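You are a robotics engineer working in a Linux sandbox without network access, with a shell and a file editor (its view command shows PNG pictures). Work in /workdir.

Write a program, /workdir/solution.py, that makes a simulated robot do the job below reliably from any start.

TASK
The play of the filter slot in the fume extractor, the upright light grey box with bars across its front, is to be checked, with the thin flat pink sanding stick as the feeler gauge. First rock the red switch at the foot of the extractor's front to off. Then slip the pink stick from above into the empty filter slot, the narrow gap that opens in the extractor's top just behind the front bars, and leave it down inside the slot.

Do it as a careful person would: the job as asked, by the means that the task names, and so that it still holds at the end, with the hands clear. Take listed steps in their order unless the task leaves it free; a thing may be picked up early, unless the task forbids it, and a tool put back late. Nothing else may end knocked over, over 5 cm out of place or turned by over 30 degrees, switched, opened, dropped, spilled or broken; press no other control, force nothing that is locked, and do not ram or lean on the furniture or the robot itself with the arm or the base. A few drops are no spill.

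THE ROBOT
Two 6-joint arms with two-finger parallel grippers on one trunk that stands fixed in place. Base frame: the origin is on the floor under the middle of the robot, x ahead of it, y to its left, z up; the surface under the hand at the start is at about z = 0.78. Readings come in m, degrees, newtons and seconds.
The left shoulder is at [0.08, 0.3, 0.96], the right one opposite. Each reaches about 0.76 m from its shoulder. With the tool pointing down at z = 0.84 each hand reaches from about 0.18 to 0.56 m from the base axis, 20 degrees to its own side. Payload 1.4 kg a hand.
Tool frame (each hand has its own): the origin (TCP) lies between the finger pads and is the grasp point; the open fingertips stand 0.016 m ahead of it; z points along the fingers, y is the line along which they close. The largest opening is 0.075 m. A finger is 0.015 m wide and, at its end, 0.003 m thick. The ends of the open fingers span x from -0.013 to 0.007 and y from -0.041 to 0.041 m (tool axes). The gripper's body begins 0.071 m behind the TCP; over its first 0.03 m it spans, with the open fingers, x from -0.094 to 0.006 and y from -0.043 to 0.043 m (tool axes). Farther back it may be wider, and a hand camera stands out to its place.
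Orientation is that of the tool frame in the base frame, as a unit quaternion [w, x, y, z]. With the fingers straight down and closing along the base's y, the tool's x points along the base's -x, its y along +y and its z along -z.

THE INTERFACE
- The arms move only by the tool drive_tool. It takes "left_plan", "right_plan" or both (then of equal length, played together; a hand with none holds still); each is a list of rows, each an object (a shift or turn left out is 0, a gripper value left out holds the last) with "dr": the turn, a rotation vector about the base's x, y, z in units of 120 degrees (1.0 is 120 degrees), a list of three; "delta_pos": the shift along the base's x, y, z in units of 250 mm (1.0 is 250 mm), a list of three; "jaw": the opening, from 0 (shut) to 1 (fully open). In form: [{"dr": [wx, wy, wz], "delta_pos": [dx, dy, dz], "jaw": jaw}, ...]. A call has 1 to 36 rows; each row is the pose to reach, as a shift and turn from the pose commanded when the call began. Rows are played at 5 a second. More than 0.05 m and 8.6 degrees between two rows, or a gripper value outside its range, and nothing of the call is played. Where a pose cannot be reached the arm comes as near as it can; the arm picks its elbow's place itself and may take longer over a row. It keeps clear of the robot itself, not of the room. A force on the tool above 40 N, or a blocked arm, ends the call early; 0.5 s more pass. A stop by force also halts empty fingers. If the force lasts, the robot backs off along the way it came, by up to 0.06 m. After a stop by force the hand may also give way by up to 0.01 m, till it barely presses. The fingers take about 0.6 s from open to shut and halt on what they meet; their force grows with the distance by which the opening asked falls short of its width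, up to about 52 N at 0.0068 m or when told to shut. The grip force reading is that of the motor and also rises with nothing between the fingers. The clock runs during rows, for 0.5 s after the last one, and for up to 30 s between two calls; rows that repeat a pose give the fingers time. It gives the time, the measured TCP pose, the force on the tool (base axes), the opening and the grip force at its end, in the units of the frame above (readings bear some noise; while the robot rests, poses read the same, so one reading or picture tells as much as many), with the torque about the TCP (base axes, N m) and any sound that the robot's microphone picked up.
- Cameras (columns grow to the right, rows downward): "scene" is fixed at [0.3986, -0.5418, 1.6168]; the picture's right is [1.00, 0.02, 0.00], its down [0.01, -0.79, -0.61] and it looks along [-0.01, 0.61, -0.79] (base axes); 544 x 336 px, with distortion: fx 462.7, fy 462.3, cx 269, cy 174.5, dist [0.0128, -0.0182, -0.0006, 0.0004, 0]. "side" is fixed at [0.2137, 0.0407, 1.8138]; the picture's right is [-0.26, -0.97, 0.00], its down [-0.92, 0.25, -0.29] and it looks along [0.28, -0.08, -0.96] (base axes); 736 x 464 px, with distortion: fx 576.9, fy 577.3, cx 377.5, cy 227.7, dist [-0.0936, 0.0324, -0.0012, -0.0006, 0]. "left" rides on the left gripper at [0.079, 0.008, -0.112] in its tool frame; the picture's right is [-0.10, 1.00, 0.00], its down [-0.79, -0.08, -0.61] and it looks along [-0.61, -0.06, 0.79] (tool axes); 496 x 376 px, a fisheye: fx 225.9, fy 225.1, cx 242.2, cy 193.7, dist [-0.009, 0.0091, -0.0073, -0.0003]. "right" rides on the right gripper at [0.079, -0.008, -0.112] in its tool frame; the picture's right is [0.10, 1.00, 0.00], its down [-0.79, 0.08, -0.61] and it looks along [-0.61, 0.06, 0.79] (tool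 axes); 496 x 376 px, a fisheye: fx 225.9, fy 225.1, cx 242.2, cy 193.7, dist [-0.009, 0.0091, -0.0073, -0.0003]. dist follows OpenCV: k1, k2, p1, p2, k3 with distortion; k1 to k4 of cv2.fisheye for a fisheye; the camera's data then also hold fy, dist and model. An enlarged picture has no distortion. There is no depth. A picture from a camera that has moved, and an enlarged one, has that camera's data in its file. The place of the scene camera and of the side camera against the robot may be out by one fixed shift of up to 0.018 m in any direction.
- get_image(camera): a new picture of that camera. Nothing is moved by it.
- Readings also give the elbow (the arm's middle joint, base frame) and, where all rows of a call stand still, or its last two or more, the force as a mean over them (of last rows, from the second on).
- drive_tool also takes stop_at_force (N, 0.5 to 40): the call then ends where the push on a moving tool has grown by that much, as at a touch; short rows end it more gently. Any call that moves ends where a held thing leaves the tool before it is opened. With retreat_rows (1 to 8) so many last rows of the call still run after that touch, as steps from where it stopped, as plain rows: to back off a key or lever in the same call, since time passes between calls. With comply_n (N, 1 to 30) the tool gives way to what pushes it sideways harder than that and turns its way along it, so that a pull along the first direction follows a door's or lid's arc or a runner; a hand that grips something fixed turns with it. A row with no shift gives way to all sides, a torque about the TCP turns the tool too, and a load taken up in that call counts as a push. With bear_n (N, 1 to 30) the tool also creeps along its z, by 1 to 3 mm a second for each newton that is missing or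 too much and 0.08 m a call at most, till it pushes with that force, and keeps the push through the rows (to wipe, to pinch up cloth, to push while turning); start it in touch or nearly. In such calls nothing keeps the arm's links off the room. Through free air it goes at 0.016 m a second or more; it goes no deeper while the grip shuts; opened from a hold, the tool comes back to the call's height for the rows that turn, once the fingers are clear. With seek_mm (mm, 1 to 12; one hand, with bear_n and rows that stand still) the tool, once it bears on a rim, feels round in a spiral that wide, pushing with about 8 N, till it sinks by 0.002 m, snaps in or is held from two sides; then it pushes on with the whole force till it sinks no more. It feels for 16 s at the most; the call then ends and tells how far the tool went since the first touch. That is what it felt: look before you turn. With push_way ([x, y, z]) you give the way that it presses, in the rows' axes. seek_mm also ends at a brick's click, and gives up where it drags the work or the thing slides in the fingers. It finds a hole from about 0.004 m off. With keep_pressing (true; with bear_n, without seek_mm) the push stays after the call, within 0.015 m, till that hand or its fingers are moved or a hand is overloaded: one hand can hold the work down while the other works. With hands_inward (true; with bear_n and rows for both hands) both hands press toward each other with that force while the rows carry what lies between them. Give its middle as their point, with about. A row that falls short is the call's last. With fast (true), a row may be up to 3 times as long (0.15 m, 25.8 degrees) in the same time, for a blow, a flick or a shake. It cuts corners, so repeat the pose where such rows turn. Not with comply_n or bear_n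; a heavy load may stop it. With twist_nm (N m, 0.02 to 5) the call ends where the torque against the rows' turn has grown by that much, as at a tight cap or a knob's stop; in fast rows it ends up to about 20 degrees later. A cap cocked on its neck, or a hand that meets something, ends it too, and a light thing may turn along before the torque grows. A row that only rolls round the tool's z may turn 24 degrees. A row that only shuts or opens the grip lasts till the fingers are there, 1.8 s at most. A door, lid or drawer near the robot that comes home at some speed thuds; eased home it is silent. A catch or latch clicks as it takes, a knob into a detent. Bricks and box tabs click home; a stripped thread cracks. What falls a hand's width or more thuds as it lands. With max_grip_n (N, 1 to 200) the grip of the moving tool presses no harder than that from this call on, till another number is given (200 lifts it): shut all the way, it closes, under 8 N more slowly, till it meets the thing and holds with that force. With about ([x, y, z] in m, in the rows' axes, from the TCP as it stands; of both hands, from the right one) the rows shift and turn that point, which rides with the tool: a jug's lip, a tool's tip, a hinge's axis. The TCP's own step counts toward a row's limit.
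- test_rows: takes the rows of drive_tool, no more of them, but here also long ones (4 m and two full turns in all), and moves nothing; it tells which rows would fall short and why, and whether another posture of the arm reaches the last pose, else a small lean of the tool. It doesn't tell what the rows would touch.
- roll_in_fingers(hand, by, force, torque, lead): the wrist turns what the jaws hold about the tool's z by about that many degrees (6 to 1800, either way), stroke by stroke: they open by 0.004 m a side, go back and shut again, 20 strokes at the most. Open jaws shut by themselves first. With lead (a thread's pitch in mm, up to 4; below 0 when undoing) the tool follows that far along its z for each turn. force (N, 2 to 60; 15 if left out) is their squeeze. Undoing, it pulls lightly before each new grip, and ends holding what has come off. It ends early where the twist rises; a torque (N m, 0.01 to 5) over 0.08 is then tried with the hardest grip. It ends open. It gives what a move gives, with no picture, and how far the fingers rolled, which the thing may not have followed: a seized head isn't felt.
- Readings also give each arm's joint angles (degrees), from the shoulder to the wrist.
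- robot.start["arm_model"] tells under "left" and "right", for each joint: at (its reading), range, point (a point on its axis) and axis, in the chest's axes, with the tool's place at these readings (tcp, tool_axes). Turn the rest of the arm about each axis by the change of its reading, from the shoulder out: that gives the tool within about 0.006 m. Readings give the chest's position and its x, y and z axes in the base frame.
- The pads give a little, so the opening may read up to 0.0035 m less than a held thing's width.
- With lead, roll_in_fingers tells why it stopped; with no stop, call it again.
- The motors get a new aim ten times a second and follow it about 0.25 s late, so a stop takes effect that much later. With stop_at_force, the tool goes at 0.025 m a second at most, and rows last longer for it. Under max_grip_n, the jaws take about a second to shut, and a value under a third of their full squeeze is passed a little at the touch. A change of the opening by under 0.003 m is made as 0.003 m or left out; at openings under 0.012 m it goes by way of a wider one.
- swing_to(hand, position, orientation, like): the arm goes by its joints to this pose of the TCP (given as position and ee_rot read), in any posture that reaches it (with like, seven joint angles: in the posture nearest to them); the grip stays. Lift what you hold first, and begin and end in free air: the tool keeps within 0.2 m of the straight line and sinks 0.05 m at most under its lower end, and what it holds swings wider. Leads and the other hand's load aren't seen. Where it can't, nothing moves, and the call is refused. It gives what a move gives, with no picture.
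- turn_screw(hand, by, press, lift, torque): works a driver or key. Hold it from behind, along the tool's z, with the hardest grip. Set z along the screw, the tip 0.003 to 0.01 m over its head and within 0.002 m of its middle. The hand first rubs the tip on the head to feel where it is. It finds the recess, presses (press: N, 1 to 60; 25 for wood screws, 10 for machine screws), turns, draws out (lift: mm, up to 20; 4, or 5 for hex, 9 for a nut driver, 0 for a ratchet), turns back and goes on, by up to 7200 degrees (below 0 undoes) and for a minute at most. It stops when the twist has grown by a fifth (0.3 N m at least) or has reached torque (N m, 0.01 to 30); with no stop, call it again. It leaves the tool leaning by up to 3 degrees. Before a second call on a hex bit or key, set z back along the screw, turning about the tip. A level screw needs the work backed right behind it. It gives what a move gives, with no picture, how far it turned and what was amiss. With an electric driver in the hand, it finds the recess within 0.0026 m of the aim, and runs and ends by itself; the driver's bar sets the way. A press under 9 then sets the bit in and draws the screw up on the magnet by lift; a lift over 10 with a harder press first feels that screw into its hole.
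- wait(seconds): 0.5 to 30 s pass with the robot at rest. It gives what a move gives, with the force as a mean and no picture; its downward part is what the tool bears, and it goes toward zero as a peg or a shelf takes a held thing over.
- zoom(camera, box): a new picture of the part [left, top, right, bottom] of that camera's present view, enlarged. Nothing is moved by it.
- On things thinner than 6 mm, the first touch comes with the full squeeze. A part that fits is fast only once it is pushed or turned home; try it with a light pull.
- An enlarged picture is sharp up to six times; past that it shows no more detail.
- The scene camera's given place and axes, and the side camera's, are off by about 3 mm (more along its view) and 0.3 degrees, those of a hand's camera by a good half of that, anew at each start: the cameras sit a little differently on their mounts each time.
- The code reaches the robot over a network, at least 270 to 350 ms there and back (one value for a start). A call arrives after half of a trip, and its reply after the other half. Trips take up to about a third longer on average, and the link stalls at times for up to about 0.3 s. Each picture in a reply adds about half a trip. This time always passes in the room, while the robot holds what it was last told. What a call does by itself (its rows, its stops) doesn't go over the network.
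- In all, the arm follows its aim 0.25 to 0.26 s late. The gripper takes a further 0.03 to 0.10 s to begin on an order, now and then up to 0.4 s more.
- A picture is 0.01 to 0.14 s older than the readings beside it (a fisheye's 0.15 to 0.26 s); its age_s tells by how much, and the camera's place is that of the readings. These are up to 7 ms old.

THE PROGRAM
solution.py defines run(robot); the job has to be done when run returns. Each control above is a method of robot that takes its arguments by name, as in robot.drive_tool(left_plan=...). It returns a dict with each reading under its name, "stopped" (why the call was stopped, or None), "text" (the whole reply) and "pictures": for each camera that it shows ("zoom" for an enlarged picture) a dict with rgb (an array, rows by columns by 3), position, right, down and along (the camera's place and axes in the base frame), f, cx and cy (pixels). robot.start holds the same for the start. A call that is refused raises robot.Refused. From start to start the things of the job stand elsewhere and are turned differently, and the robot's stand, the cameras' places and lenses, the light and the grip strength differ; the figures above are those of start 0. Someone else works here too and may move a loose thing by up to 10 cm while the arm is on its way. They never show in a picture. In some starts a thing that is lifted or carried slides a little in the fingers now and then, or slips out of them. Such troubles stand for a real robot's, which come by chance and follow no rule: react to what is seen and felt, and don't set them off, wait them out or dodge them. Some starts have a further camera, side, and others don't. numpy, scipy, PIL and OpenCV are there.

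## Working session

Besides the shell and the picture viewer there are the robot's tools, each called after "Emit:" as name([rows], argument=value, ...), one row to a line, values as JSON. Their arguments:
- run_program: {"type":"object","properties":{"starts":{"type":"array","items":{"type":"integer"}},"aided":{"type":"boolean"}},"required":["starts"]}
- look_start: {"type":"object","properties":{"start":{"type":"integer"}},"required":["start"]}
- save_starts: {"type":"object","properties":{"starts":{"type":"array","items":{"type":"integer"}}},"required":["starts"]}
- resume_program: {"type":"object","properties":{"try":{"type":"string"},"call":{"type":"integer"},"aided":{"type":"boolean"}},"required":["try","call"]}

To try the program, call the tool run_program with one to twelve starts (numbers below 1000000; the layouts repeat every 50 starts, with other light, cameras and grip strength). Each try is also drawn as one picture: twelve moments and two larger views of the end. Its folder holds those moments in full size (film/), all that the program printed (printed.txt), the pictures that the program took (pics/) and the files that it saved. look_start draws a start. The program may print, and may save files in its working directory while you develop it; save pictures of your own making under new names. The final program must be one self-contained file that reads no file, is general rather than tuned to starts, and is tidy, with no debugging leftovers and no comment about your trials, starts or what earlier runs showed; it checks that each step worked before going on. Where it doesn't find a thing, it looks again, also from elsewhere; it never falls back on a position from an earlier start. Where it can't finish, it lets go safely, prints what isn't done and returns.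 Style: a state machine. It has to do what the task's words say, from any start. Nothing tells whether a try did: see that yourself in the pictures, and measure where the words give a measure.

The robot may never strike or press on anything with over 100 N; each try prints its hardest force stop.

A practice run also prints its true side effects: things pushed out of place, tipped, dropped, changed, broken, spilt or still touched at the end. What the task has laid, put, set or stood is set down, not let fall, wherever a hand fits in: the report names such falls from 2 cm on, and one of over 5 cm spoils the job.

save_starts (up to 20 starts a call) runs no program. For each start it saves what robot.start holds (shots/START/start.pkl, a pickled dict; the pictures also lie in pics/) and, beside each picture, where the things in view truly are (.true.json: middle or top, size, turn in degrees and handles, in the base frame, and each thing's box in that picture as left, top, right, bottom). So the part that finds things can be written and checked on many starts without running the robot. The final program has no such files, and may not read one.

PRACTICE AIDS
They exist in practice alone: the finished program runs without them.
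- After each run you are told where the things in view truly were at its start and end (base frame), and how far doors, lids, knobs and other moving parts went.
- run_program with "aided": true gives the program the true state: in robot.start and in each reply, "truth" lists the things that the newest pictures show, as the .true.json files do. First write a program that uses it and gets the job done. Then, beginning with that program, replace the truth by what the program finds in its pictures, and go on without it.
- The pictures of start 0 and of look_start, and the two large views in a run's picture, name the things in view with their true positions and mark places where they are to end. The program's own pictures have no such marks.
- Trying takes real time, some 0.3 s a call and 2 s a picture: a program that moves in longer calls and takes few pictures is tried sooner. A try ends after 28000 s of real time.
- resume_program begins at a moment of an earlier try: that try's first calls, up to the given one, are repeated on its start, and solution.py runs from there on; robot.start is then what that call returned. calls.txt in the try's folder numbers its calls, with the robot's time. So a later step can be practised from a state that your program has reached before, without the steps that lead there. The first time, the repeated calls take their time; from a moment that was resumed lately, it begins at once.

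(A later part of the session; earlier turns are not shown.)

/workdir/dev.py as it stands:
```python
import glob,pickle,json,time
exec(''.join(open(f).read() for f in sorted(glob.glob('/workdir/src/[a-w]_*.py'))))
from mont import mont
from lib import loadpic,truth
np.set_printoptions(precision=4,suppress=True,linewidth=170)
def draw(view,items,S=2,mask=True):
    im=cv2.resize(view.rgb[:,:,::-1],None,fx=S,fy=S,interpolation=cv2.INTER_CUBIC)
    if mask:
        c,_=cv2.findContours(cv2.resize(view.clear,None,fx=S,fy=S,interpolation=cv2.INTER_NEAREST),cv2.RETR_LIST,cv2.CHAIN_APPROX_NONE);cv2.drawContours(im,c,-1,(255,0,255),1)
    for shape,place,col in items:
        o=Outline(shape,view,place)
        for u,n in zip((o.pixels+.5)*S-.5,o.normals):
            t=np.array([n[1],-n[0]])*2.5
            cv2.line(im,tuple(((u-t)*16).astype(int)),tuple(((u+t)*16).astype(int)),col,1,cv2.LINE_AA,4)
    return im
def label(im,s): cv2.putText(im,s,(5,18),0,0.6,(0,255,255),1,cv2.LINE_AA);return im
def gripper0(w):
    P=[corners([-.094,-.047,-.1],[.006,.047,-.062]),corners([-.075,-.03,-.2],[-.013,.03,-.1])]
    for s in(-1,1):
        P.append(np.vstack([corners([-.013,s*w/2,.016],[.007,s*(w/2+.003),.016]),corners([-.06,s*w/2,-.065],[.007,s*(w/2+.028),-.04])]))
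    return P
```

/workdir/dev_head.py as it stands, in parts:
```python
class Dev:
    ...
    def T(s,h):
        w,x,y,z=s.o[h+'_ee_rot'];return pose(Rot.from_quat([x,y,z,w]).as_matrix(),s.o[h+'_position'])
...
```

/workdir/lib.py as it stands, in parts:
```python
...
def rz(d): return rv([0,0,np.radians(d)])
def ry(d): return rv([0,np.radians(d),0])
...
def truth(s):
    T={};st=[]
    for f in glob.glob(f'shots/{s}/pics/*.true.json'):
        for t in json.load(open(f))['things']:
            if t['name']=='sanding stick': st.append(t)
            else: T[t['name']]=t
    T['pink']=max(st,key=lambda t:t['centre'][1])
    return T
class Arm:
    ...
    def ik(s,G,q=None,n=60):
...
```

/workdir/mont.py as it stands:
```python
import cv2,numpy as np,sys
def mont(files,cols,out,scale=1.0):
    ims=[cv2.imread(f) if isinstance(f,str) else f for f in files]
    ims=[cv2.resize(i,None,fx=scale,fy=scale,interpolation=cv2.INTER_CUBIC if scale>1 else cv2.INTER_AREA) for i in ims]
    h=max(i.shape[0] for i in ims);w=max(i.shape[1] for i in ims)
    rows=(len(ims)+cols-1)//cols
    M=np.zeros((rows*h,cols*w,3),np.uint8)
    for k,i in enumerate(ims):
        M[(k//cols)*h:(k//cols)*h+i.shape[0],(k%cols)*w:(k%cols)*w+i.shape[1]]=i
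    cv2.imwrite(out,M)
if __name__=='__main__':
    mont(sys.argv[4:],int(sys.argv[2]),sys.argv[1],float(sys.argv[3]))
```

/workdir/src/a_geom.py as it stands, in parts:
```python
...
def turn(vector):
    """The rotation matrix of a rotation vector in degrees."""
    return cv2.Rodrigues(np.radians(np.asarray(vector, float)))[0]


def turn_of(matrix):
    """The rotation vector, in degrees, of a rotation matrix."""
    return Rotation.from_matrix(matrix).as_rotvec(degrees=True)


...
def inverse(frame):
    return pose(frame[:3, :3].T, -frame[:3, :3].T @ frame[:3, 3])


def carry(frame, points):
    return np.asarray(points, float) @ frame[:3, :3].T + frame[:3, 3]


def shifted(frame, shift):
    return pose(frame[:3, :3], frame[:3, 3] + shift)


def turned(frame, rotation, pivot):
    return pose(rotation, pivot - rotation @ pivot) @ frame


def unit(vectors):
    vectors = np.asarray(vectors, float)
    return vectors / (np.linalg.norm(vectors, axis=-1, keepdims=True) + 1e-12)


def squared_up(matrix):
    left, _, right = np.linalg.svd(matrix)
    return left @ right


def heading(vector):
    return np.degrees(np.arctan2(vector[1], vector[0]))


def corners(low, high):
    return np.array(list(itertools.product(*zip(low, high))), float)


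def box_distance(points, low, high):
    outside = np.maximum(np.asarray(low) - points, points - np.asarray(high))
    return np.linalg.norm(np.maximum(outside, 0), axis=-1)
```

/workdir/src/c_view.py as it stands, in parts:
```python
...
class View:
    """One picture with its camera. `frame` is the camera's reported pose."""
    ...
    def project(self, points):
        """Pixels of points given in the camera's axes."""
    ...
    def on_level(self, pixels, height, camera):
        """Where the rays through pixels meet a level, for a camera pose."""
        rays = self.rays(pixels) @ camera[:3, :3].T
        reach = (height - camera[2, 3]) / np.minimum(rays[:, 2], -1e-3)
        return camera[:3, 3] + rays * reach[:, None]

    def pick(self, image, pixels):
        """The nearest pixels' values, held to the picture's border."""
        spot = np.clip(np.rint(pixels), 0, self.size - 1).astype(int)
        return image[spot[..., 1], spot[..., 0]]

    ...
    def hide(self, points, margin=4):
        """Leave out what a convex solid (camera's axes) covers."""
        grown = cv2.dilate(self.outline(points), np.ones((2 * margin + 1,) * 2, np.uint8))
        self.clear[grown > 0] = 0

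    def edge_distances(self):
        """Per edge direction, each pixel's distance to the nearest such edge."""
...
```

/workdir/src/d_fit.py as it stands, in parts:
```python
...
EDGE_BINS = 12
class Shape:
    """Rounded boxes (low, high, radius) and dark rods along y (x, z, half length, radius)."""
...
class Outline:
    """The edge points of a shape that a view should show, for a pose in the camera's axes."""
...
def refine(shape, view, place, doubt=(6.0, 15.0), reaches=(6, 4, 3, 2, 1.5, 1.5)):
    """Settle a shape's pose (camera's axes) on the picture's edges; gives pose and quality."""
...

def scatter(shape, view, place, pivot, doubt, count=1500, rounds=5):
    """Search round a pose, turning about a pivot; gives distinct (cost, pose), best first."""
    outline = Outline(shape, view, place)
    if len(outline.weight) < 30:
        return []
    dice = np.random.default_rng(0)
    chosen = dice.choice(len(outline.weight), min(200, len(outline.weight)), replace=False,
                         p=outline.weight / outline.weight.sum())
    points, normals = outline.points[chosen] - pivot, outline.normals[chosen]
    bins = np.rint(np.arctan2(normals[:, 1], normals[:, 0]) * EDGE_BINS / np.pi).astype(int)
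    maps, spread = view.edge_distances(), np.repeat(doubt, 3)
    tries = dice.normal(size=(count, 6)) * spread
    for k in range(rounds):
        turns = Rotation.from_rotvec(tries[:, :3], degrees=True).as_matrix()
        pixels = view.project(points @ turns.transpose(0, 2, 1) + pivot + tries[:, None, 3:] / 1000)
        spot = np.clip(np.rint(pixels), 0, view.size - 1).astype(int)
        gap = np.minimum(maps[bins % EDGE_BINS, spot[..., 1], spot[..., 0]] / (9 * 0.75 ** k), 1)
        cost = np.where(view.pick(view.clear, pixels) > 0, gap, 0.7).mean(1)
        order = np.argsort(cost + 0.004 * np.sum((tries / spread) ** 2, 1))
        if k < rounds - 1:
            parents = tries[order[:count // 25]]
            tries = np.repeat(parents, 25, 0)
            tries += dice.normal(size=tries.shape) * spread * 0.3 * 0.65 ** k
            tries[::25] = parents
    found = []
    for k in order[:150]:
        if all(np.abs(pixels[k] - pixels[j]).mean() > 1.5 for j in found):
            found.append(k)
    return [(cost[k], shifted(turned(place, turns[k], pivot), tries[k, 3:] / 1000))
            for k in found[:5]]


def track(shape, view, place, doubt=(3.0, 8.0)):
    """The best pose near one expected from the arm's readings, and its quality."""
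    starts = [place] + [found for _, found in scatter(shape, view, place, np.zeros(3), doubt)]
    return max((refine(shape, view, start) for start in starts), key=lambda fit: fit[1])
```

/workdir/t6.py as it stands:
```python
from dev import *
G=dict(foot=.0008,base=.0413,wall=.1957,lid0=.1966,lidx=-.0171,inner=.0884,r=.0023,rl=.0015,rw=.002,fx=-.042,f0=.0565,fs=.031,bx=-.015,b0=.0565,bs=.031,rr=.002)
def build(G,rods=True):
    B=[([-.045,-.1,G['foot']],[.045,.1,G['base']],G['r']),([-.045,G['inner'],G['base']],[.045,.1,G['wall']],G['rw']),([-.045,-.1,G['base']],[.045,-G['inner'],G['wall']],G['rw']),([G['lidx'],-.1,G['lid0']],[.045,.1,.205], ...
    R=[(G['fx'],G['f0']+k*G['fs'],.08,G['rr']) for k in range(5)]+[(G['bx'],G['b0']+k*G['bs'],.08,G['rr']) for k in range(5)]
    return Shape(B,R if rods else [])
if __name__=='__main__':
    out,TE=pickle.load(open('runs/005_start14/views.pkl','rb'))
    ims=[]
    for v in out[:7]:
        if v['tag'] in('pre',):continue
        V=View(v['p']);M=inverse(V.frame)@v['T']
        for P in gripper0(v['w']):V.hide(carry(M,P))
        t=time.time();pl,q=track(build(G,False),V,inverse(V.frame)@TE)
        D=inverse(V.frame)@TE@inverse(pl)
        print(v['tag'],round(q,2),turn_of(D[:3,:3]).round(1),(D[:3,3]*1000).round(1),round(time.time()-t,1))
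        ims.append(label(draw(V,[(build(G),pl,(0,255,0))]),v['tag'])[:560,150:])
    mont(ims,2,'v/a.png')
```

View /workdir/v/a.png

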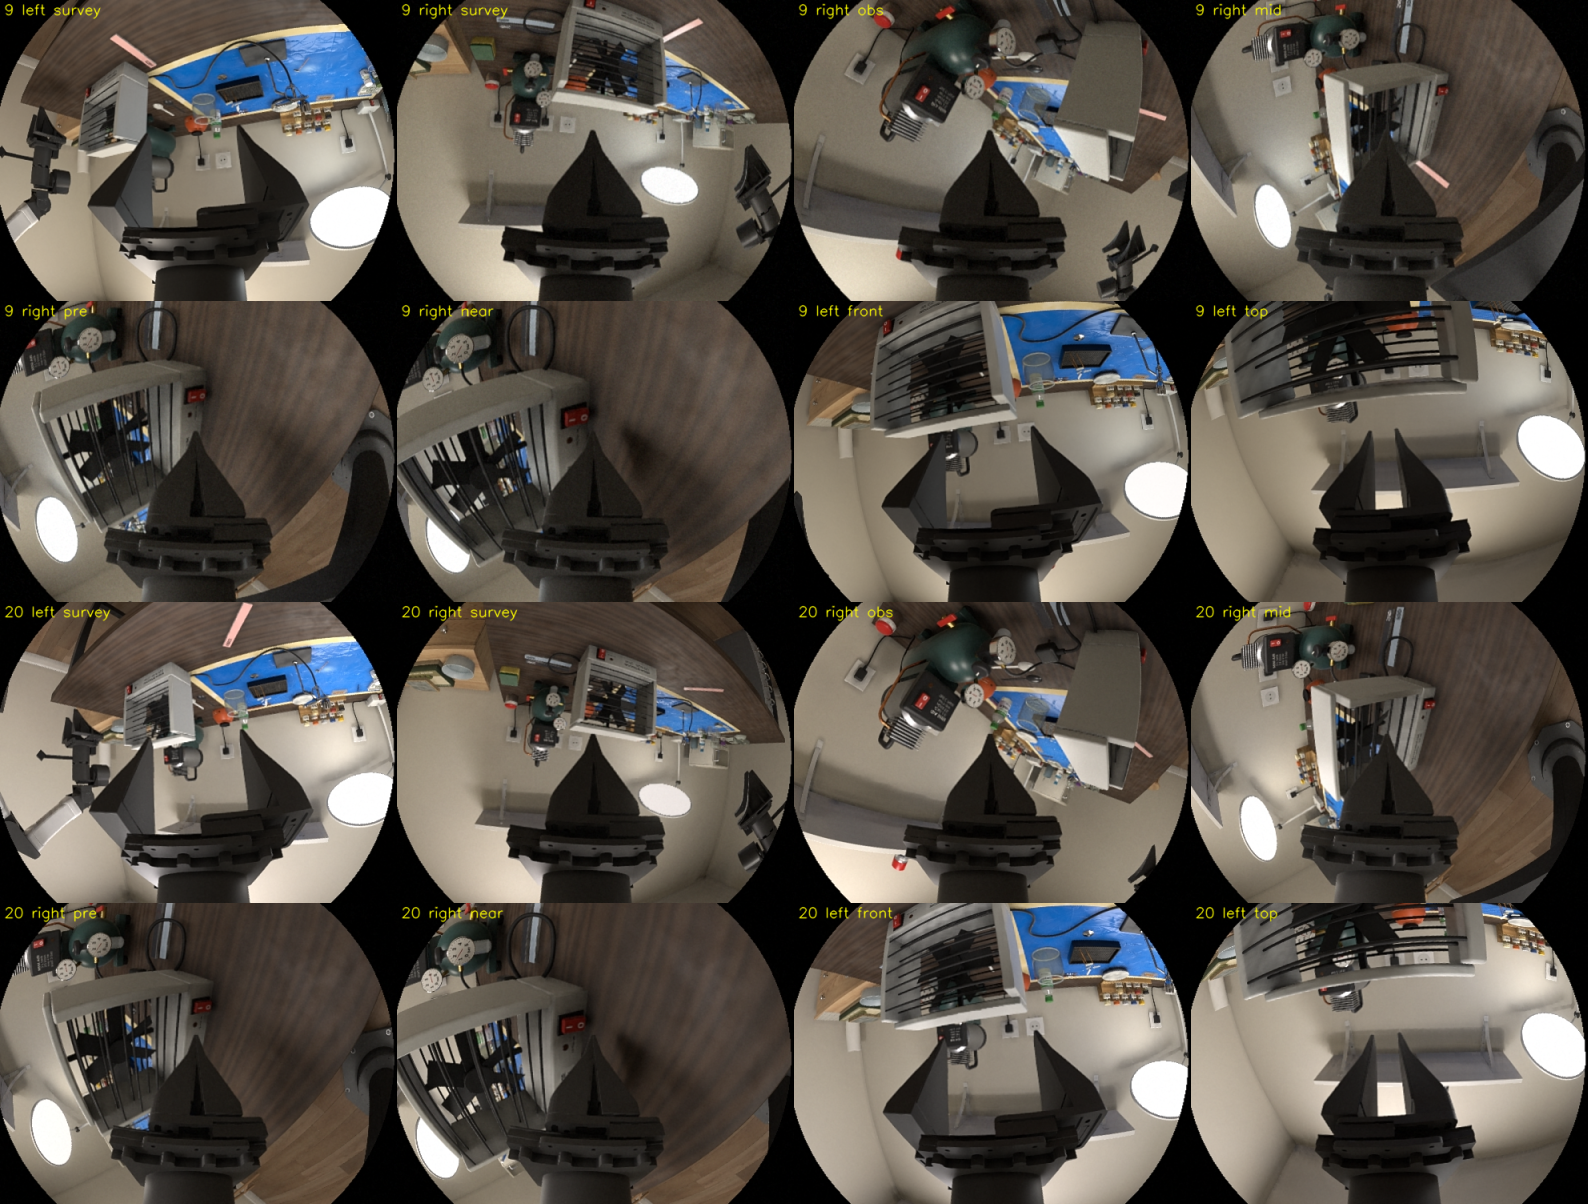

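```bash
cd /workdir; cat > t14.py <<'E'
from dev import *
from lib import Arm
import t6
G=t6.G;G.update(foot=.0007,base=.0412,wall=.1955,lid0=.1965,lidx=-.0171,inner=.0884,r=.0024,rl=.0015,rw=.0019,fx=-.042,f0=.056,fs=.0312,bx=-.015,b0=.056,bs=.0312,rr=.0015)
S=t6.build(G)
np.set_printoptions(precision=1,suppress=True,linewidth=200,sign=' ',floatmode='fixed')
for s in (9,14,20):
    out,TE=pickle.load(open(f'runs/005_start{s}/views.pkl','rb'))
    d=pickle.load(open(f'shots/{s}/start.pkl','rb'))
    for h in('left','right'):
      A=Arm(d['arm_model'][h],np.array(d['chest position']))
      for v in out:
        if v['h']!=h:continue
        V=View(v['p']);M=inverse(V.frame)@v['T']
        for P in gripper0(v['w']):V.hide(carry(M,P))
        pl,qq=track(S,V,inverse(V.frame)@TE)
        Tt=TE@inverse(pl)@M
        q0,_=A.ik(v['T'],v['q']);q,e=A.ik(Tt,v['q'])
        print(s,h[0],v['tag'].ljust(6),'dp',((Tt-v['T'])[:3,3]*1000),'dr',turn_of(Tt[:3,:3]@v['T'][:3,:3].T),'tool',turn_of(v['T'][:3,:3].T@Tt[:3,:3]),'dq',(q-q0),'q',v['q'].round().astype(int))
np.set_printoptions(precision=4)
A=Arm(d['arm_model']['left'],np.array(d['chest position']));print(A.at,A.rng.T,A.pt,A.ax,A.T0,sep='\n')
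print(d['arm_model']['left']['range'], d.keys())
E
python3 t14.py
```

```text
9 l survey dp [-4.8  8.0 -1.7] dr [ 0.9  3.0  1.4] tool [-0.7  3.1 -1.3] dq [-1.2  1.0 -1.9  4.0 -0.2  0.5] q [ 26 -24 116  43  90   1]
9 l front  dp [ 1.5 10.0 -7.4] dr [ 2.2  1.9  1.1] tool [-1.9  2.3  0.8] dq [-0.9  0.8 -1.0  3.4 -0.2  0.5] q [  57   18   84   32  126   30]
9 l top    dp [  2.3   4.9 -11.3] dr [ 2.4  0.9  0.9] tool [-1.3  1.2  2.1] dq [-0.3  1.0 -0.2  1.5  0.7 -0.4] q [ 60  27  92 -13 142  13]
9 r survey dp [-2.3  0.3 15.7] dr [ 1.8 -3.0  0.3] tool [-0.7 -3.4  0.3] dq [-1.1 -2.3 -0.6 -0.3 -1.9  0.1] q [  9 -35 124  41  81  -7]
9 r obs    dp [-3.3  0.0 12.5] dr [ 0.8 -3.4  0.1] tool [ 2.0 -2.7 -1.0] dq [-0.5 -3.1  3.1 -3.5 -1.3  0.4] q [ -7  13  90  34  62 -52]
9 r mid    dp [-4.9  6.5 10.0] dr [ 2.9 -2.3  0.3] tool [ 2.4 -2.1  1.8] dq [ 1.4 -2.8  0.4 -0.4 -0.2  1.9] q [ 29 -28 136  29 108 -71]
9 r pre    dp [-6.2  6.9 10.0] dr [ 3.0 -1.9  0.0] tool [ 2.0 -2.1  2.0] dq [ 1.7 -4.1  1.3  0.4  0.0  2.4] q [ 34  -7 156  -8 111 -68]
9 r near   dp [-4.7  7.2  8.7] dr [ 3.0 -2.2  0.4] tool [ 2.4 -2.4  1.8] dq [ 1.2 -2.8  2.4 -2.6 -0.6  1.6] q [ 30  13 154 -28 109 -70]
14 l survey dp [-1.3  1.6  0.1] dr [ 2.5  0.1 -2.2] tool [-0.0  1.1  3.1] dq [ 0.4  0.6 -1.0  1.5  0.3 -2.8] q [ 26 -24 115  43  90   1]
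14 l front  dp [ 0.8  3.8 -3.4] dr [ 3.7  0.6 -1.9] tool [-0.4  1.4  3.9] dq [-0.2  0.9 -1.0  1.7 -0.3 -3.4] q [ 48  -1 108  23 119  22]
14 l top    dp [-0.5  2.1 -4.6] dr [ 4.8 -0.4  0.3] tool [-1.1  0.1  4.7] dq [ 0.6  1.0 -0.3 -0.1  1.6 -4.2] q [ 52  11 114 -22 135  10]
14 r survey dp [-4.0 -1.5 12.2] dr [-1.5 -2.4  1.6] tool [ 0.2 -1.8 -2.7] dq [ 0.4 -1.8 -1.1  1.1  0.2 -2.2] q [  9 -35 124  42  82  -6]
14 r obs    dp [-5.4 -0.3  9.2] dr [-1.5 -3.4  1.6] tool [ 1.6 -1.6 -3.4] dq [ 0.3 -3.2  3.4 -2.7  0.3 -2.4] q [  8  12  92  28  72 -41]
14 r mid    dp [-6.7  3.4  9.1] dr [-0.0 -1.5  1.8] tool [ 1.5 -1.2 -1.4] dq [ 1.8 -2.2  0.7  0.1  0.9 -0.9] q [ 49 -10 123  32 120 -54]
14 r pre    dp [-8.1  0.6 11.3] dr [-0.0 -1.0  1.9] tool [ 1.0 -1.2 -1.4] dq [ 1.4 -3.6  1.6  0.9  0.5 -1.0] q [ 51   7 139   0 122 -52]
14 r near   dp [-7.8  2.1 10.0] dr [ 0.0 -1.6  2.0] tool [ 1.6 -1.4 -1.4] dq [ 1.4 -2.9  2.7 -1.5  0.6 -1.3] q [ 46  22 138 -15 120 -56]
20 l survey dp [-5.5 -2.8  8.0] dr [ 0.4 -0.6 -1.5] tool [ 0.7 -0.3  1.5] dq [ 1.1 -0.7 -1.2  1.6  0.1 -0.7] q [ 26 -24 115  43  90   0]
20 l front  dp [-3.9 -0.9  1.5] dr [ 0.8 -0.2 -1.5] tool [ 0.8 -0.0  1.5] dq [ 0.3 -0.7  0.7 -0.2 -0.5 -1.4] q [  42   23   79   26  114   18]
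20 l top    dp [-5.2 -1.6  1.7] dr [ 1.8 -0.9 -0.1] tool [-0.2 -0.6  1.9] dq [ 0.8 -0.4  0.8 -1.0  1.1 -2.1] q [ 46  32  86 -15 129   9]
20 r survey dp [-3.2 -5.2  5.4] dr [-1.7 -1.0 -0.4] tool [ 1.6 -0.3 -1.2] dq [ 0.2 -1.1 -0.6  1.2  1.6 -1.0] q [  8 -35 124  42  81  -7]
20 r obs    dp [-1.9  0.5  3.6] dr [-1.9 -1.2  0.0] tool [ 1.3  0.6 -1.8] dq [ 0.6 -1.5  1.9 -1.1  1.7 -1.1] q [  0  37  55  41  67 -46]
20 r mid    dp [-3.4 -1.5  8.4] dr [-1.5 -1.3  0.1] tool [ 1.2  1.0 -1.1] dq [ 0.8 -1.4  0.4  0.3  1.9 -0.7] q [ 29  -1 117  23 108 -71]
20 r pre    dp [-2.0 -0.9 12.4] dr [-1.8  0.5 -0.3] tool [-0.6  1.4 -1.1] dq [ 0.6 -1.7 -1.8  4.7  1.5 -0.3] q [ 31  14 131  -8 109 -70]
20 r near   dp [-6.1  0.0 11.1] dr [-1.5 -1.0  0.2] tool [ 0.9  0.9 -1.2] dq [ 1.0 -2.3  1.4  0.6  1.9 -0.6] q [ 29  30 127 -18 109 -70]
[ 0.2400 26.6600 93.3900 59.9300 90.4700 -0.3100]
[[-148.0000  -88.0000    2.0000  -88.0000    2.0000 -118.0000]
 [ 173.0000  118.0000  175.0000   88.0000  178.0000  118.0000]]
[[ 0.0599  0.3000  0.9192]
 [ 0.0799  0.2999  0.9601]
 [ 0.1984  0.2994  1.1960]
 [ 0.4405  0.2984  1.1253]
 [ 0.4800  0.2983  1.0513]
 [ 0.4405  0.2987  1.0160]]
[[ 0.0000  0.0000 -1.0000]
 [ 0.0041  1.0000  0.0000]
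 [ 0.0041  1.0000  0.0000]
 [ 0.0041  1.0000  0.0000]
 [ 1.0000 -0.0041  0.0002]
 [-0.0003 -0.0083  1.0000]]
[[-1.0000  0.0095  0.0003  0.3965]
 [ 0.0095  0.9999  0.0083  0.3002]
 [-0.0002  0.0083 -1.0000  0.8850]
 [ 0.0000  0.0000  0.0000  1.0000]]
[[-148.0, 173.0], [-88.0, 118.0], [0.0, 0.0], [2.0, 175.0], [-88.0, 88.0], [2.0, 178.0], [-118.0, 118.0]] dict_keys(['stopped', 'text', 't', 'left_position', 'left_ee_rot', 'left_force', 'left_moment', 'left_width', 'left_grip_force', 'left_joint angles', 'left_elbow', 'right_position', 'right_ee_rot', 'right_force', 'right_moment', 'right_width', 'right_grip_force', 'right_joint angles', 'right_elbow', 'chest position', 'chest axes', 'pictures', 'arm_model'])
```

```bash
cd /workdir; mkdir -p old; mv t[0-9]*.py e[0-9].py G.pkl poses.pkl old/ 2>/dev/null
python3 - <<'E'
s=open('src/d_fit.py').read()
old=s[s.index('def scatter('):]
new='''def scatter(shape, view, place, pivot, doubt, count=1500, rounds=5):
    """Search round a pose for the picture's edges; gives distinct (cost, pose), best first.

    `doubt` holds the degrees of turn about the pivot, the mm of shift, and the mm of
    further shift along the line of sight to the pivot.
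    """
    outline = Outline(shape, view, place)
    if len(outline.weight) < 30:
        return []
    dice = np.random.default_rng(0)
    chosen = dice.choice(len(outline.weight), min(200, len(outline.weight)), replace=False,
                         p=outline.weight / outline.weight.sum())
    points, normals = outline.points[chosen] - pivot, outline.normals[chosen]
    bins = np.rint(np.arctan2(normals[:, 1], normals[:, 0]) * EDGE_BINS / np.pi).astype(int)
    maps, spread = view.edge_distances(), np.repeat(doubt, (3, 3, 1))
    tries = dice.normal(size=(count, 7))
    for k in range(rounds):
        moves = tries * spread
        turns = Rotation.from_rotvec(moves[:, :3], degrees=True).as_matrix()
        shifts = (moves[:, 3:6] + moves[:, 6:] * unit(pivot)) / 1000
        pixels = view.project(points @ turns.transpose(0, 2, 1) + pivot + shifts[:, None])
        spot = np.clip(np.rint(pixels), 0, view.size - 1).astype(int)
        gap = np.minimum(maps[bins % EDGE_BINS, spot[..., 1], spot[..., 0]] / (9 * 0.75 ** k), 1)
        cost = np.where(view.pick(view.clear, pixels) > 0, gap, 0.7).mean(1)
        order = np.argsort(cost + 0.004 * np.sum(tries ** 2, 1))
        if k < rounds - 1:
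            parents = tries[order[:count // 25]]
            tries = np.repeat(parents, 25, 0)
            tries += dice.normal(size=tries.shape) * 0.3 * 0.65 ** k
            tries[::25] = parents
    found = []
    for k in order[:150]:
        if all(np.abs(pixels[k] - pixels[j]).mean() > 1.5 for j in found):
            found.append(k)
    return [(cost[k], shifted(turned(place, turns[k], pivot), shifts[k])) for k in found[:5]]


def track(shape, view, place, doubt=(3.0, 8.0, 0.0)):
    """The best pose near one expected from the arm's readings, and its quality."""
    starts = [place] + [found for _, found in scatter(shape, view, place, np.zeros(3), doubt)]
    return max((refine(shape, view, start) for start in starts), key=lambda fit: fit[1])


'''
open('src/d_fit.py','w').write(s.replace(old,new))
E
cat > src/e_things.py <<'E'
# --------------------------------------------------------------------------
# The things of the job
# --------------------------------------------------------------------------

BENCH = 0.78                            # rough height of the bench, for the first looks

# The extractor's axes: origin under its middle, x from its front to its back, z up.
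CASE = np.array([-0.045, -0.1, 0.0]), np.array([0.045, 0.1, 0.205])
EXTRACTOR = Shape(
    boxes=[([-0.045, -0.1, 0.0007], [0.045, 0.1, 0.0412], 0.0024),
           ([-0.045, 0.0884, 0.0412], [0.045, 0.1, 0.1955], 0.0019),
           ([-0.045, -0.1, 0.0412], [0.045, -0.0884, 0.1955], 0.0019),
           ([-0.0171, -0.1, 0.1965], [0.045, 0.1, 0.205], 0.0015)],
    rods=[(x, 0.056 + 0.0312 * k, 0.08, 0.0015) for x in (-0.042, -0.015) for k in range(5)])
SLOT = np.array([-0.040, -0.088, 0.042]), np.array([-0.017, 0.088, 0.205])
TOP_BAR = np.array([-0.042, 0.0, 0.1825])
ROCKER_PIVOT = np.array([-0.0465, -0.068, 0.0223])
ROCKER = np.array([-0.0072, -0.0074, -0.0122]), np.array([-0.002, 0.0074, 0.0122])
ROCKER_ON = 12.0                        # degrees about y; off is as far the other way

# The stick's axes: origin in its middle, x along it, z through its flat faces.
HALF = np.array([0.07, 0.0095, 0.003])
STICK = Shape([(-HALF, HALF, 0.0005)], spacing=0.003)


def gripper_solids(width):
    """Convex solids (tool axes) that cover what a hand's camera sees of its own gripper."""
    solids = [corners([-0.094, -0.047, -0.1], [0.006, 0.047, -0.062]),
              corners([-0.075, -0.03, -0.2], [-0.013, 0.03, -0.1])]
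    for side in (-1, 1):
        pad = side * width / 2
        solids.append(np.vstack([
            corners([-0.008, pad, 0.016], [0.006, pad + side * 0.003, 0.016]),
            corners([-0.06, pad, -0.065], [0.007, pad + side * 0.028, -0.04])]))
    return solids


E
cat > src/f_find.py <<'E'
# --------------------------------------------------------------------------
# Finding things
# --------------------------------------------------------------------------

GOOD_FIT = 0.5


def red_mask(view):
    red, green, blue = np.moveaxis(view.smooth, 2, 0)
    mask = ((red > 1.8 * green) & (red > 1.8 * blue) & (red > 25)).astype(np.uint8)
    return cv2.morphologyEx(mask, cv2.MORPH_CLOSE, np.ones((3, 3), np.uint8))


def extractor_shows(view, place, quality):
    """Whether a fit rests on enough of the extractor's edges to be believed."""
    return quality > GOOD_FIT and Outline(EXTRACTOR, view, place).share > 0.25


def find_extractor(view, camera):
    """The extractor's pose in the camera's axes, tried round each red spot; or None."""
    face = ROCKER_PIVOT + [ROCKER[0][0] + 0.002, 0, 0]
    _, _, stats, middles = cv2.connectedComponentsWithStats(red_mask(view) & view.clear)
    spots = []
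    for area, middle in zip(stats[1:, cv2.CC_STAT_AREA], middles[1:]):
        spot = view.on_level(middle, BENCH + face[2], camera)[0]
        distance = np.linalg.norm(spot - camera[:3, 3])
        misfit = abs(np.log(area * (distance / view.focal[0]) ** 2 / 3e-4))
        if distance < 0.7 and misfit < 1.2:
            spots.append((misfit, distance, *spot))
    best = None, 0.0
    for _, distance, *spot in sorted(spots)[:6]:
        pivot = carry(inverse(camera), spot)
        starts = []
        for yaw in heading(spot - camera[:3, 3]) + np.arange(-72, 73, 12):
            guess = inverse(camera) @ pose(rz(yaw), spot - rz(yaw) @ face)
            starts += scatter(EXTRACTOR, view, guess, pivot, (4.0, 1.5, 70 * distance), 750)[:2]
        for _, start in sorted(starts, key=lambda start: start[0])[:8]:
            place, quality = refine(EXTRACTOR, view, start)
            upright = (camera @ place)[2, 2] > np.cos(np.radians(12))
            if upright and quality > best[1] and extractor_shows(view, place, quality):
                best = place, quality
    return best[0]


def rocker_angle(view, place):
    """The switch's tilt, from the outline of its red face; None if that isn't seen whole."""
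    count, labels, stats, middles = cv2.connectedComponentsWithStats(red_mask(view))
    rounding = 0.001
    core = corners(ROCKER[0] + rounding, ROCKER[1] - rounding)
    pivot = carry(place, ROCKER_PIVOT)
    scale = view.focal[0] / np.linalg.norm(pivot)
    near = [k for k in range(1, count)
            if np.linalg.norm(middles[k] - view.project(pivot)) < 0.012 * scale]
    if not near:
        return None
    pixels = np.argwhere(labels == max(near, key=lambda k: stats[k, cv2.CC_STAT_AREA]))[:, ::-1]
    ways = np.array([rz(angle)[:2, 0] for angle in range(0, 360, 15)])
    seen = (pixels @ ways.T).max(0) / scale
    free = np.c_[ways, np.ones(len(ways))]
    fits = []
    for angle in range(-20, 21):
        drawn = view.project(carry(place @ pose(ry(angle), ROCKER_PIVOT), core))
        rest = seen - (drawn @ ways.T).max(0) / scale - rounding
        offset = np.linalg.lstsq(free, rest, rcond=None)[0]
        fits.append((np.std(rest - free @ offset), np.abs(offset).max(), angle))
    misfit, offset, angle = min(fits)
    return angle if misfit < 0.0008 and offset < 0.003 else None


def pinkness(colours, ground):
    """From 0 to 1: how far colours are a pink that is lighter than the ground."""
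    red, green, blue = np.moveaxis(np.maximum(colours, 1), -1, 0)
    return (np.clip((red / ground - 1.25) / 0.45, 0, 1)
            * np.clip((red / green - 1.03) / 0.06, 0, 1)
            * np.clip((1.7 - red / green) / 0.2, 0, 1)
            * np.clip((1.28 - green / blue) / 0.1, 0, 1))


def pink_bars(view, camera, level, cell=0.002):
    """Poses on a level at which a picture shows a pink bar of the stick's size, best first."""
    reach = np.arange(-0.45, 0.45, cell)
    grid = np.stack([*np.meshgrid(camera[0, 3] + reach, camera[1, 3] + reach),
                     np.full((len(reach),) * 2, level)], -1)
    pixels = view.project(carry(inverse(camera), grid))
    colours, seen = view.colours(pixels), view.pick(view.clear, pixels).astype(np.float32)
    ground = cv2.medianBlur(np.clip(colours[..., 0], 15, 255).astype(np.uint8), 41)
    pink = pinkness(colours, np.minimum(ground, 120)).astype(np.float32) * seen
    patch = np.stack(np.meshgrid(*[np.arange(-45, 46) * cell] * 2), -1)
    merit, yaws = np.zeros_like(pink), np.zeros_like(pink)
    for yaw in range(0, 180, 4):
        along, across = np.moveaxis(np.abs(patch @ rz(yaw)[:2, :2]), -1, 0)
        inner = (along < HALF[0]) & (across < HALF[1] - 0.002)
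        outer = (along < HALF[0] + 0.02) & (across < HALF[1] + 0.014)
        outer &= (along > HALF[0] + 0.006) | (across > HALF[1] + 0.005)
        score = cv2.filter2D(pink, -1, inner / inner.sum() - 1.5 * outer / outer.sum())
        yaws[score > merit] = yaw
        merit = np.maximum(merit, score)
    bars = []
    while len(bars) < 3 and merit.max() > 0.25:
        row, col = np.unravel_index(np.argmax(merit), merit.shape)
        bars.append(pose(rz(yaws[row, col]), grid[row, col]))
        cv2.circle(merit, (int(col), int(row)), int(HALF[0] / cell), 0, -1)
    return bars


def pink_share(view, place):
    """How pink the stick's broad face is where a pose puts it, and how much of it is in view."""
    face = np.stack(np.meshgrid(np.linspace(-0.95, 0.95, 40), np.linspace(-0.6, 0.6, 5),
                                np.sign(inverse(place)[2, 3])), -1)[:, :, 0] * HALF
    pixels = view.project(carry(place, face))
    seen = view.pick(view.clear, pixels) > 0
    return pinkness(view.colours(pixels), 40)[seen].sum() / max(seen.sum(), 1), seen.mean()


def find_stick(view, camera, bench):
    """The pose of the stick lying on the bench, in the camera's axes; or None."""
    for bar in pink_bars(view, camera, bench + 2 * HALF[2]):
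        fits = []
        for slide in (0.0, -0.008, 0.008):
            guess = inverse(camera) @ bar @ pose(place=[slide, 0, -HALF[2]])
            fits.append(refine(STICK, view, guess, (2.0, 12.0), (8, 6, 4, 3, 2, 1.5, 1.5)))
        place, quality = max(fits, key=lambda fit: fit[1])
        pink, seen = pink_share(view, place)
        if quality > GOOD_FIT and pink > 0.5 and seen > 0.55:
            return place
    return None


E
cat > src/g_arm.py <<'E'
# --------------------------------------------------------------------------
# The arms
# --------------------------------------------------------------------------

class Setback(Exception):
    """A step didn't work out."""


class Linkage:
    """An arm's joints: the tool's pose from their angles, and the other way round."""

    def __init__(self, model, chest):
        limits = np.array(model["range"], float)
        self.free = np.flatnonzero(limits[:, 1] > limits[:, 0])
        self.low, self.high = limits[self.free].T
        self.rest = np.array(model["at"], float)[self.free]
        self.points = carry(chest, np.array(model["point"])[self.free])
        self.axes = unit(np.array(model["axis"])[self.free]) @ chest[:3, :3].T
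        self.tool = chest @ pose(squared_up(np.array(model["tool_axes"]).T), model["tcp"])

    def forward(self, angles):
        """The tool's pose, and a point on each joint and its axis."""
        frame, points, axes = np.eye(4), [], []
        for point, axis, angle in zip(self.points, self.axes, angles - self.rest):
            points.append(carry(frame, point))
            axes.append(frame[:3, :3] @ axis)
            rotation = turn(axis * angle)
            frame = frame @ pose(rotation, point - rotation @ point)
        return frame @ self.tool, np.array(points), np.array(axes)

    def solve(self, goal, angles=None):
        """The angles that reach a pose, or None."""
        angles = self.rest if angles is None else angles
        for _ in range(30):
            tool, points, axes = self.forward(angles)
            twist = cv2.Rodrigues(goal[:3, :3] @ tool[:3, :3].T)[0].ravel()
            miss = np.r_[goal[:3, 3] - tool[:3, 3], 0.2 * twist]
            if np.linalg.norm(miss) < 3e-4:
                return angles
            slopes = np.hstack([np.cross(axes, tool[:3, 3] - points), 0.2 * axes])
            step = np.linalg.solve(slopes @ slopes.T + 1e-4 * np.eye(6), slopes @ miss)
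            step *= min(1.0, 0.5 / np.abs(step).max())
            angles = np.clip(angles + np.degrees(step), self.low, self.high)
        return None

    def leeway(self, goal):
        """The degrees that the joints keep from their ends and the elbow from straight."""
        angles = self.solve(goal)
        if angles is None:
            return -1.0
        shoulder, elbow, wrist = self.forward(angles)[1][1:4]
        bend = np.degrees(np.arccos(unit(elbow - shoulder) @ unit(wrist - elbow)))
        return min(bend - 15, *(angles - self.low), *(self.high - angles))


class Link:
    """Calls to the robot, with its newest readings."""

    def __init__(self, robot):
        self.robot, self.reading = robot, dict(robot.start)

    def call(self, name, **arguments):
        try:
            reply = getattr(self.robot, name)(**arguments)
        except self.robot.Refused as refusal:
            raise Setback(f"the robot refused a call: {refusal}") from None
        self.reading.update(reply)
        return reply


class Hand:
    """One arm with its gripper and camera. Its poses are the readings as corrected by sight."""

    def __init__(self, link, side):
        self.link, self.side = link, side
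        self.outward = 1 if side == "left" else -1
        start = link.reading
        chest = pose(squared_up(np.array(start["chest axes"]).T), start["chest position"])
        self.linkage = Linkage(start["arm_model"][side], chest)
        self.mount = inverse(self.read()) @ View(start["pictures"][side]).frame
        self.twist, self.offset = np.eye(3), np.zeros(3)
        self.load = None                # the held stick's pose in the tool's axes

    def reading(self, name):
        return np.array(self.link.reading[f"{self.side}_{name}"], float)

    def angles(self):
        return self.reading("joint angles")[self.linkage.free]

    def read(self):
        return pose(Rotation.from_quat(np.roll(self.reading("ee_rot"), -1)).as_matrix(),
                    self.reading("position"))

    def as_true(self, tool):
        return pose(self.twist @ tool[:3, :3], tool[:3, 3] + self.offset)

    def as_read(self, tool):
        return pose(self.twist.T @ tool[:3, :3], tool[:3, 3] - self.offset)

    def pose(self):
        return self.as_true(self.read())

    def camera(self):
        return self.pose() @ self.mount

    def correct(self, camera):
        """Take a camera pose that a picture has shown as the true one."""
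        tool, read = camera @ inverse(self.mount), self.read()
        self.twist, self.offset = tool[:3, :3] @ read[:3, :3].T, tool[:3, 3] - read[:3, 3]

    def look(self, box=None):
        """A new picture, or an enlarged part of one, with the gripper left out."""
        if box is None:
            view = View(self.link.call("get_image", camera=self.side)["pictures"][self.side])
        else:
            view = View(self.link.call("zoom", camera=self.side, box=box)["pictures"]["zoom"])
        for solid in gripper_solids(self.reading("width")):
            view.hide(carry(inverse(self.mount), solid), 3)
        return view

    def play(self, poses, opening=None, **guards):
        """Lead the tool through poses, each taken as a step from the first; tells any stop."""
        rows = [{"delta_pos": list((tool[:3, 3] - poses[0][:3, 3]) / 0.25),
                 "dr": list(turn_of(tool[:3, :3] @ poses[0][:3, :3].T) / 120)}
                for tool in [*poses[1:], poses[-1]]]
        if opening is not None:
            rows = [{**row, "jaw": opening / 0.075} for row in rows]
        return self.link.call("drive_tool", **{f"{self.side}_plan": rows}, **guards)["stopped"]

    def miss(self, goal):
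        """The shift and the turn that are left to a pose."""
        here = self.pose()
        return goal[:3, 3] - here[:3, 3], turn_of(goal[:3, :3] @ here[:3, :3].T)

    def move(self, goal, opening=None, pace=0.02, **guards):
        """Go straight to a pose."""
        shift, twist = self.miss(goal)
        count = max(np.linalg.norm(shift) / pace, np.linalg.norm(twist) / 6)
        shares = np.linspace(0, 1, min(int(count) + 2, 35))
        return self.play([pose(turn(twist * k), shift * k) for k in shares], opening, **guards)

    def settle(self, goal, within=0.002, degrees=1.0, rounds=4):
        """Take up, in free air, what the joints' friction has left of the way to a pose."""
        for _ in range(rounds):
            shift, twist = self.miss(goal)
            if np.linalg.norm(shift) < within and np.linalg.norm(twist) < degrees:
                return
            if self.move(goal):
                raise Setback(f"the {self.side} hand was stopped")

    def grip(self, opening):
        self.play([np.eye(4)] * 4, opening)


E
cat > src/h_room.py <<'E'
# --------------------------------------------------------------------------
# Room to move
# --------------------------------------------------------------------------

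# Balls (x, y, z, radius in the tool's axes) round the gripper's body, motor and camera.
BODY = np.array(
    [(x, y, -0.08, 0.026) for x in (-0.073, -0.044, -0.015) for y in (-0.03, 0, 0.03)]
    + [(-0.044, 0, -0.12, 0.038), (-0.044, 0, -0.16, 0.038), (-0.085, 0, -0.166, 0.042),
       (0.079, 0, -0.112, 0.025), (0.045, 0, -0.125, 0.02), (0.015, 0, -0.13, 0.02)])
# The same round one finger, with y counted from its pad.
FINGER = np.array([(0, 0.002, 0.012, 0.005), (-0.004, 0.004, 0.002, 0.01),
                   (-0.01, 0.005, -0.013, 0.016), (-0.015, 0.008, -0.038, 0.022),
                   (-0.04, 0.008, -0.04, 0.022)])
# Behind the extractor's face the bench is taken to be crowded up to this height.
CROWDED = np.array([0.06, -2.0, 0.0]), np.array([2.0, 2.0, 0.22])


def clearances(hand, extractor, angles, width, load=None):
    """How far an arm in a posture stays from the extractor, from the crowd and from the bench."""
    tool, joints, _ = hand.linkage.forward(angles)
    balls = [BODY, *((FINGER + [0, width / 2, 0, 0]) * [1, side, 1, 1] for side in (-1, 1))]
    if load is not None:
        along = np.linspace(-0.9, 0.9, 8)[:, None] * [HALF[0], 0, 0]
        balls.append(np.c_[carry(load, along), np.full(8, HALF[1])])
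    balls = np.vstack(balls)
    forearm = np.vstack([np.linspace(joints[2], joints[3], 6), joints[4]]) + hand.offset
    middles = carry(inverse(extractor), np.vstack([carry(hand.as_true(tool), balls[:, :3]),
                                                   forearm]))
    radii = np.r_[balls[:, 3], np.full(len(forearm), 0.042)]
    bulky = radii > 0.018
    return np.array([np.min(box_distance(middles, *CASE) - radii),
                     np.min((box_distance(middles, *CROWDED) - radii)[bulky]),
                     np.min(middles[:, 2] - radii)])


def route(hand, extractor, goal, width):
    """Postures from the present one to a pose's, with a detour where the direct way is tight."""
    first = hand.angles()
    last = hand.linkage.solve(hand.as_read(goal))
    if last is None:
        raise Setback(f"the {hand.side} hand can't reach its goal")

    def room(angles):
        return clearances(hand, extractor, angles, width, hand.load)

    def shortfall(stops):
        line = np.vstack([np.linspace(a, b, 12) for a, b in zip(stops, stops[1:])])
        gone = np.r_[0, np.cumsum(np.abs(np.diff(line, axis=0)).max(1))][:, None] / 1500
        wanted = np.minimum(0.035, np.minimum(room(first) + gone, room(last) + gone[-1] - gone))
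        return np.max(wanted - [room(angles) for angles in line])

    ways = [[first, last]]
    for back, lift, share in itertools.product((0.0, 0.05, 0.1), (0.04, 0.1), (0.5, 0.15, 0.85)):
        between = first + share * (last - first)
        tool = hand.linkage.forward(between)[0]
        via = hand.linkage.solve(shifted(tool, lift * UP - back * extractor[:3, 0]), between)
        if via is not None:
            ways.append([first, via, last])
    for stops in ways:
        if shortfall(stops) < 0.003:
            return stops
    stops = min(ways, key=shortfall)
    if shortfall(stops) > 0.02:
        raise Setback(f"the {hand.side} hand has no clear way")
    return stops


def travel(hand, extractor, goal, opening=None):
    """Take a hand to a pose through free air, by its joints."""
    stops = route(hand, extractor, goal, max(hand.reading("width"), opening or 0))
    poses = [hand.linkage.forward(stops[0])[0]]
    for a, b in zip(stops, stops[1:]):
        line = [hand.linkage.forward(angles)[0] for angles in np.linspace(a, b, 120)]
        for tool in line:
            step = inverse(poses[-1]) @ tool
            if (np.linalg.norm(step[:3, 3]) > 0.02 or np.linalg.norm(turn_of(step[:3, :3])) > 5
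                    or tool is line[-1]):
                poses.append(tool)
    for k in range(0, len(poses) - 1, 34):
        stopped = hand.play(poses[k:k + 35], opening)
        if stopped:
            raise Setback(f"the {hand.side} hand was stopped on its way: {stopped}")


E
sed -i 's/^def gripper0.*$/def gripper0(w):/' dev.py
cat > t1.py <<'E'
from dev import *
for s in (9,14,20):
    out,TE=pickle.load(open(f'runs/005_start{s}/views.pkl','rb'))
    for v in out:
        V=View(v['p']);M=inverse(V.frame)@v['T']
        for P in gripper_solids(v['w']):V.hide(carry(M,P),3)
        t=time.time()
        pl0,q=track(EXTRACTOR,V,inverse(V.frame)@TE)
        t=time.time();pl=find_extractor(V,V.frame);t=time.time()-t
        cam=TE@inverse(pl0)
        t1=time.time();st=find_stick(V,cam,.78);t1=time.time()-t1
        tp=truth(s)['pink']
        Z=View(v['z'])
        print(s,v['h'][0],v['tag'].ljust(6),round(q,2),round(Outline(EXTRACTOR,V,pl0).share,2),None if pl is None else ((pl-pl0)[:3,3]*1000).round(1),round(t,1),'rocker',rocker_angle(V,pl0),rocker_angle(Z,pl0),'stick',None if st is None else (((cam@st)[:3,3]-tp['centre']).round(4)*1000,round((heading((cam@st)[:3,0])-tp['yaw']+90)%180-90,1)),round(t1,1))
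E
python3 t1.py
```

```text
9 l survey 0.75 0.93 [-0.  -0.   0.1] 2.6 rocker None 12 stick (array([ 3.6, -5.1, -5.9]), np.float64(1.0)) 1.6
9 r survey 0.71 0.97 [ 0. -0.  0.] 3.5 rocker None 12 stick (array([-3.4, -3.6,  3.8]), np.float64(1.1)) 0.9
9 r obs    0.78 0.99 None 2.8 rocker 10 None stick None 0.9
9 r mid    0.7 0.67 [0. 0. 0.] 3.5 rocker 10 10 stick None 0.9
9 r pre    0.68 0.78 [ 0.  0. -0.] 2.9 rocker 8 10 stick None 0.8
9 r near   0.63 0.7 [ 0.  0. -0.] 1.3 rocker 11 11 stick None 1.1
9 l front  0.7 0.92 [-0.  0. -0.] 2.2 rocker 14 15 stick None 1.6
9 l top    0.61 0.52 None 0.0 rocker None None stick None 0.8
14 l survey 0.73 0.96 [-0.  -0.   0.1] 1.5 rocker 14 11 stick (array([ 4.7, -1.9, -6.8]), np.float64(0.5)) 0.8
14 r survey 0.68 1.0 [-0.   0.  -0.1] 2.8 rocker 8 12 stick None 0.8
14 r obs    0.74 1.0 None 2.8 rocker 9 None stick None 0.8
14 r mid    0.69 0.67 [-0.  0.  0.] 2.7 rocker 11 10 stick None 0.8
14 r pre    0.63 0.8 [-0.4 -0.3  0.6] 3.2 rocker 11 None stick None 1.1
14 r near   0.62 0.72 [ 0.   0.  -0.1] 3.2 rocker 10 12 stick None 1.4
14 l front  0.72 0.92 [-0. -0.  0.] 1.4 rocker 13 14 stick None 0.8
14 l top    0.6 0.49 None 1.4 rocker None None stick None 1.2
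20 l survey 0.71 0.88 [ 0. -0. -0.] 2.0 rocker None 13 stick (array([ 13.2,  -1.2, -13.8]), np.float64(-0.3)) 1.3
20 r survey 0.74 0.98 [-0. -0.  0.] 2.1 rocker None 7 stick (array([-234.3,  -63. ,   -0.2]), np.float64(-60.3)) 1.2
20 r obs    0.77 1.0 [ 0.6  0.5 -0.7] 5.9 rocker 8 None stick None 1.4
20 r mid    0.71 0.6 [-0. -0.  0.] 4.0 rocker 15 11 stick None 1.3
20 r pre    0.62 0.76 [-0. -0.  0.] 3.0 rocker 13 11 stick None 0.8
20 r near   0.61 0.72 [ 0.  0. -0.] 2.9 rocker 12 11 stick None 1.2
20 l front  0.72 0.88 [-0.  0.  0.] 3.6 rocker 16 15 stick None 0.9
20 l top    0.63 0.44 None 0.0 rocker None None stick None 0.8
```

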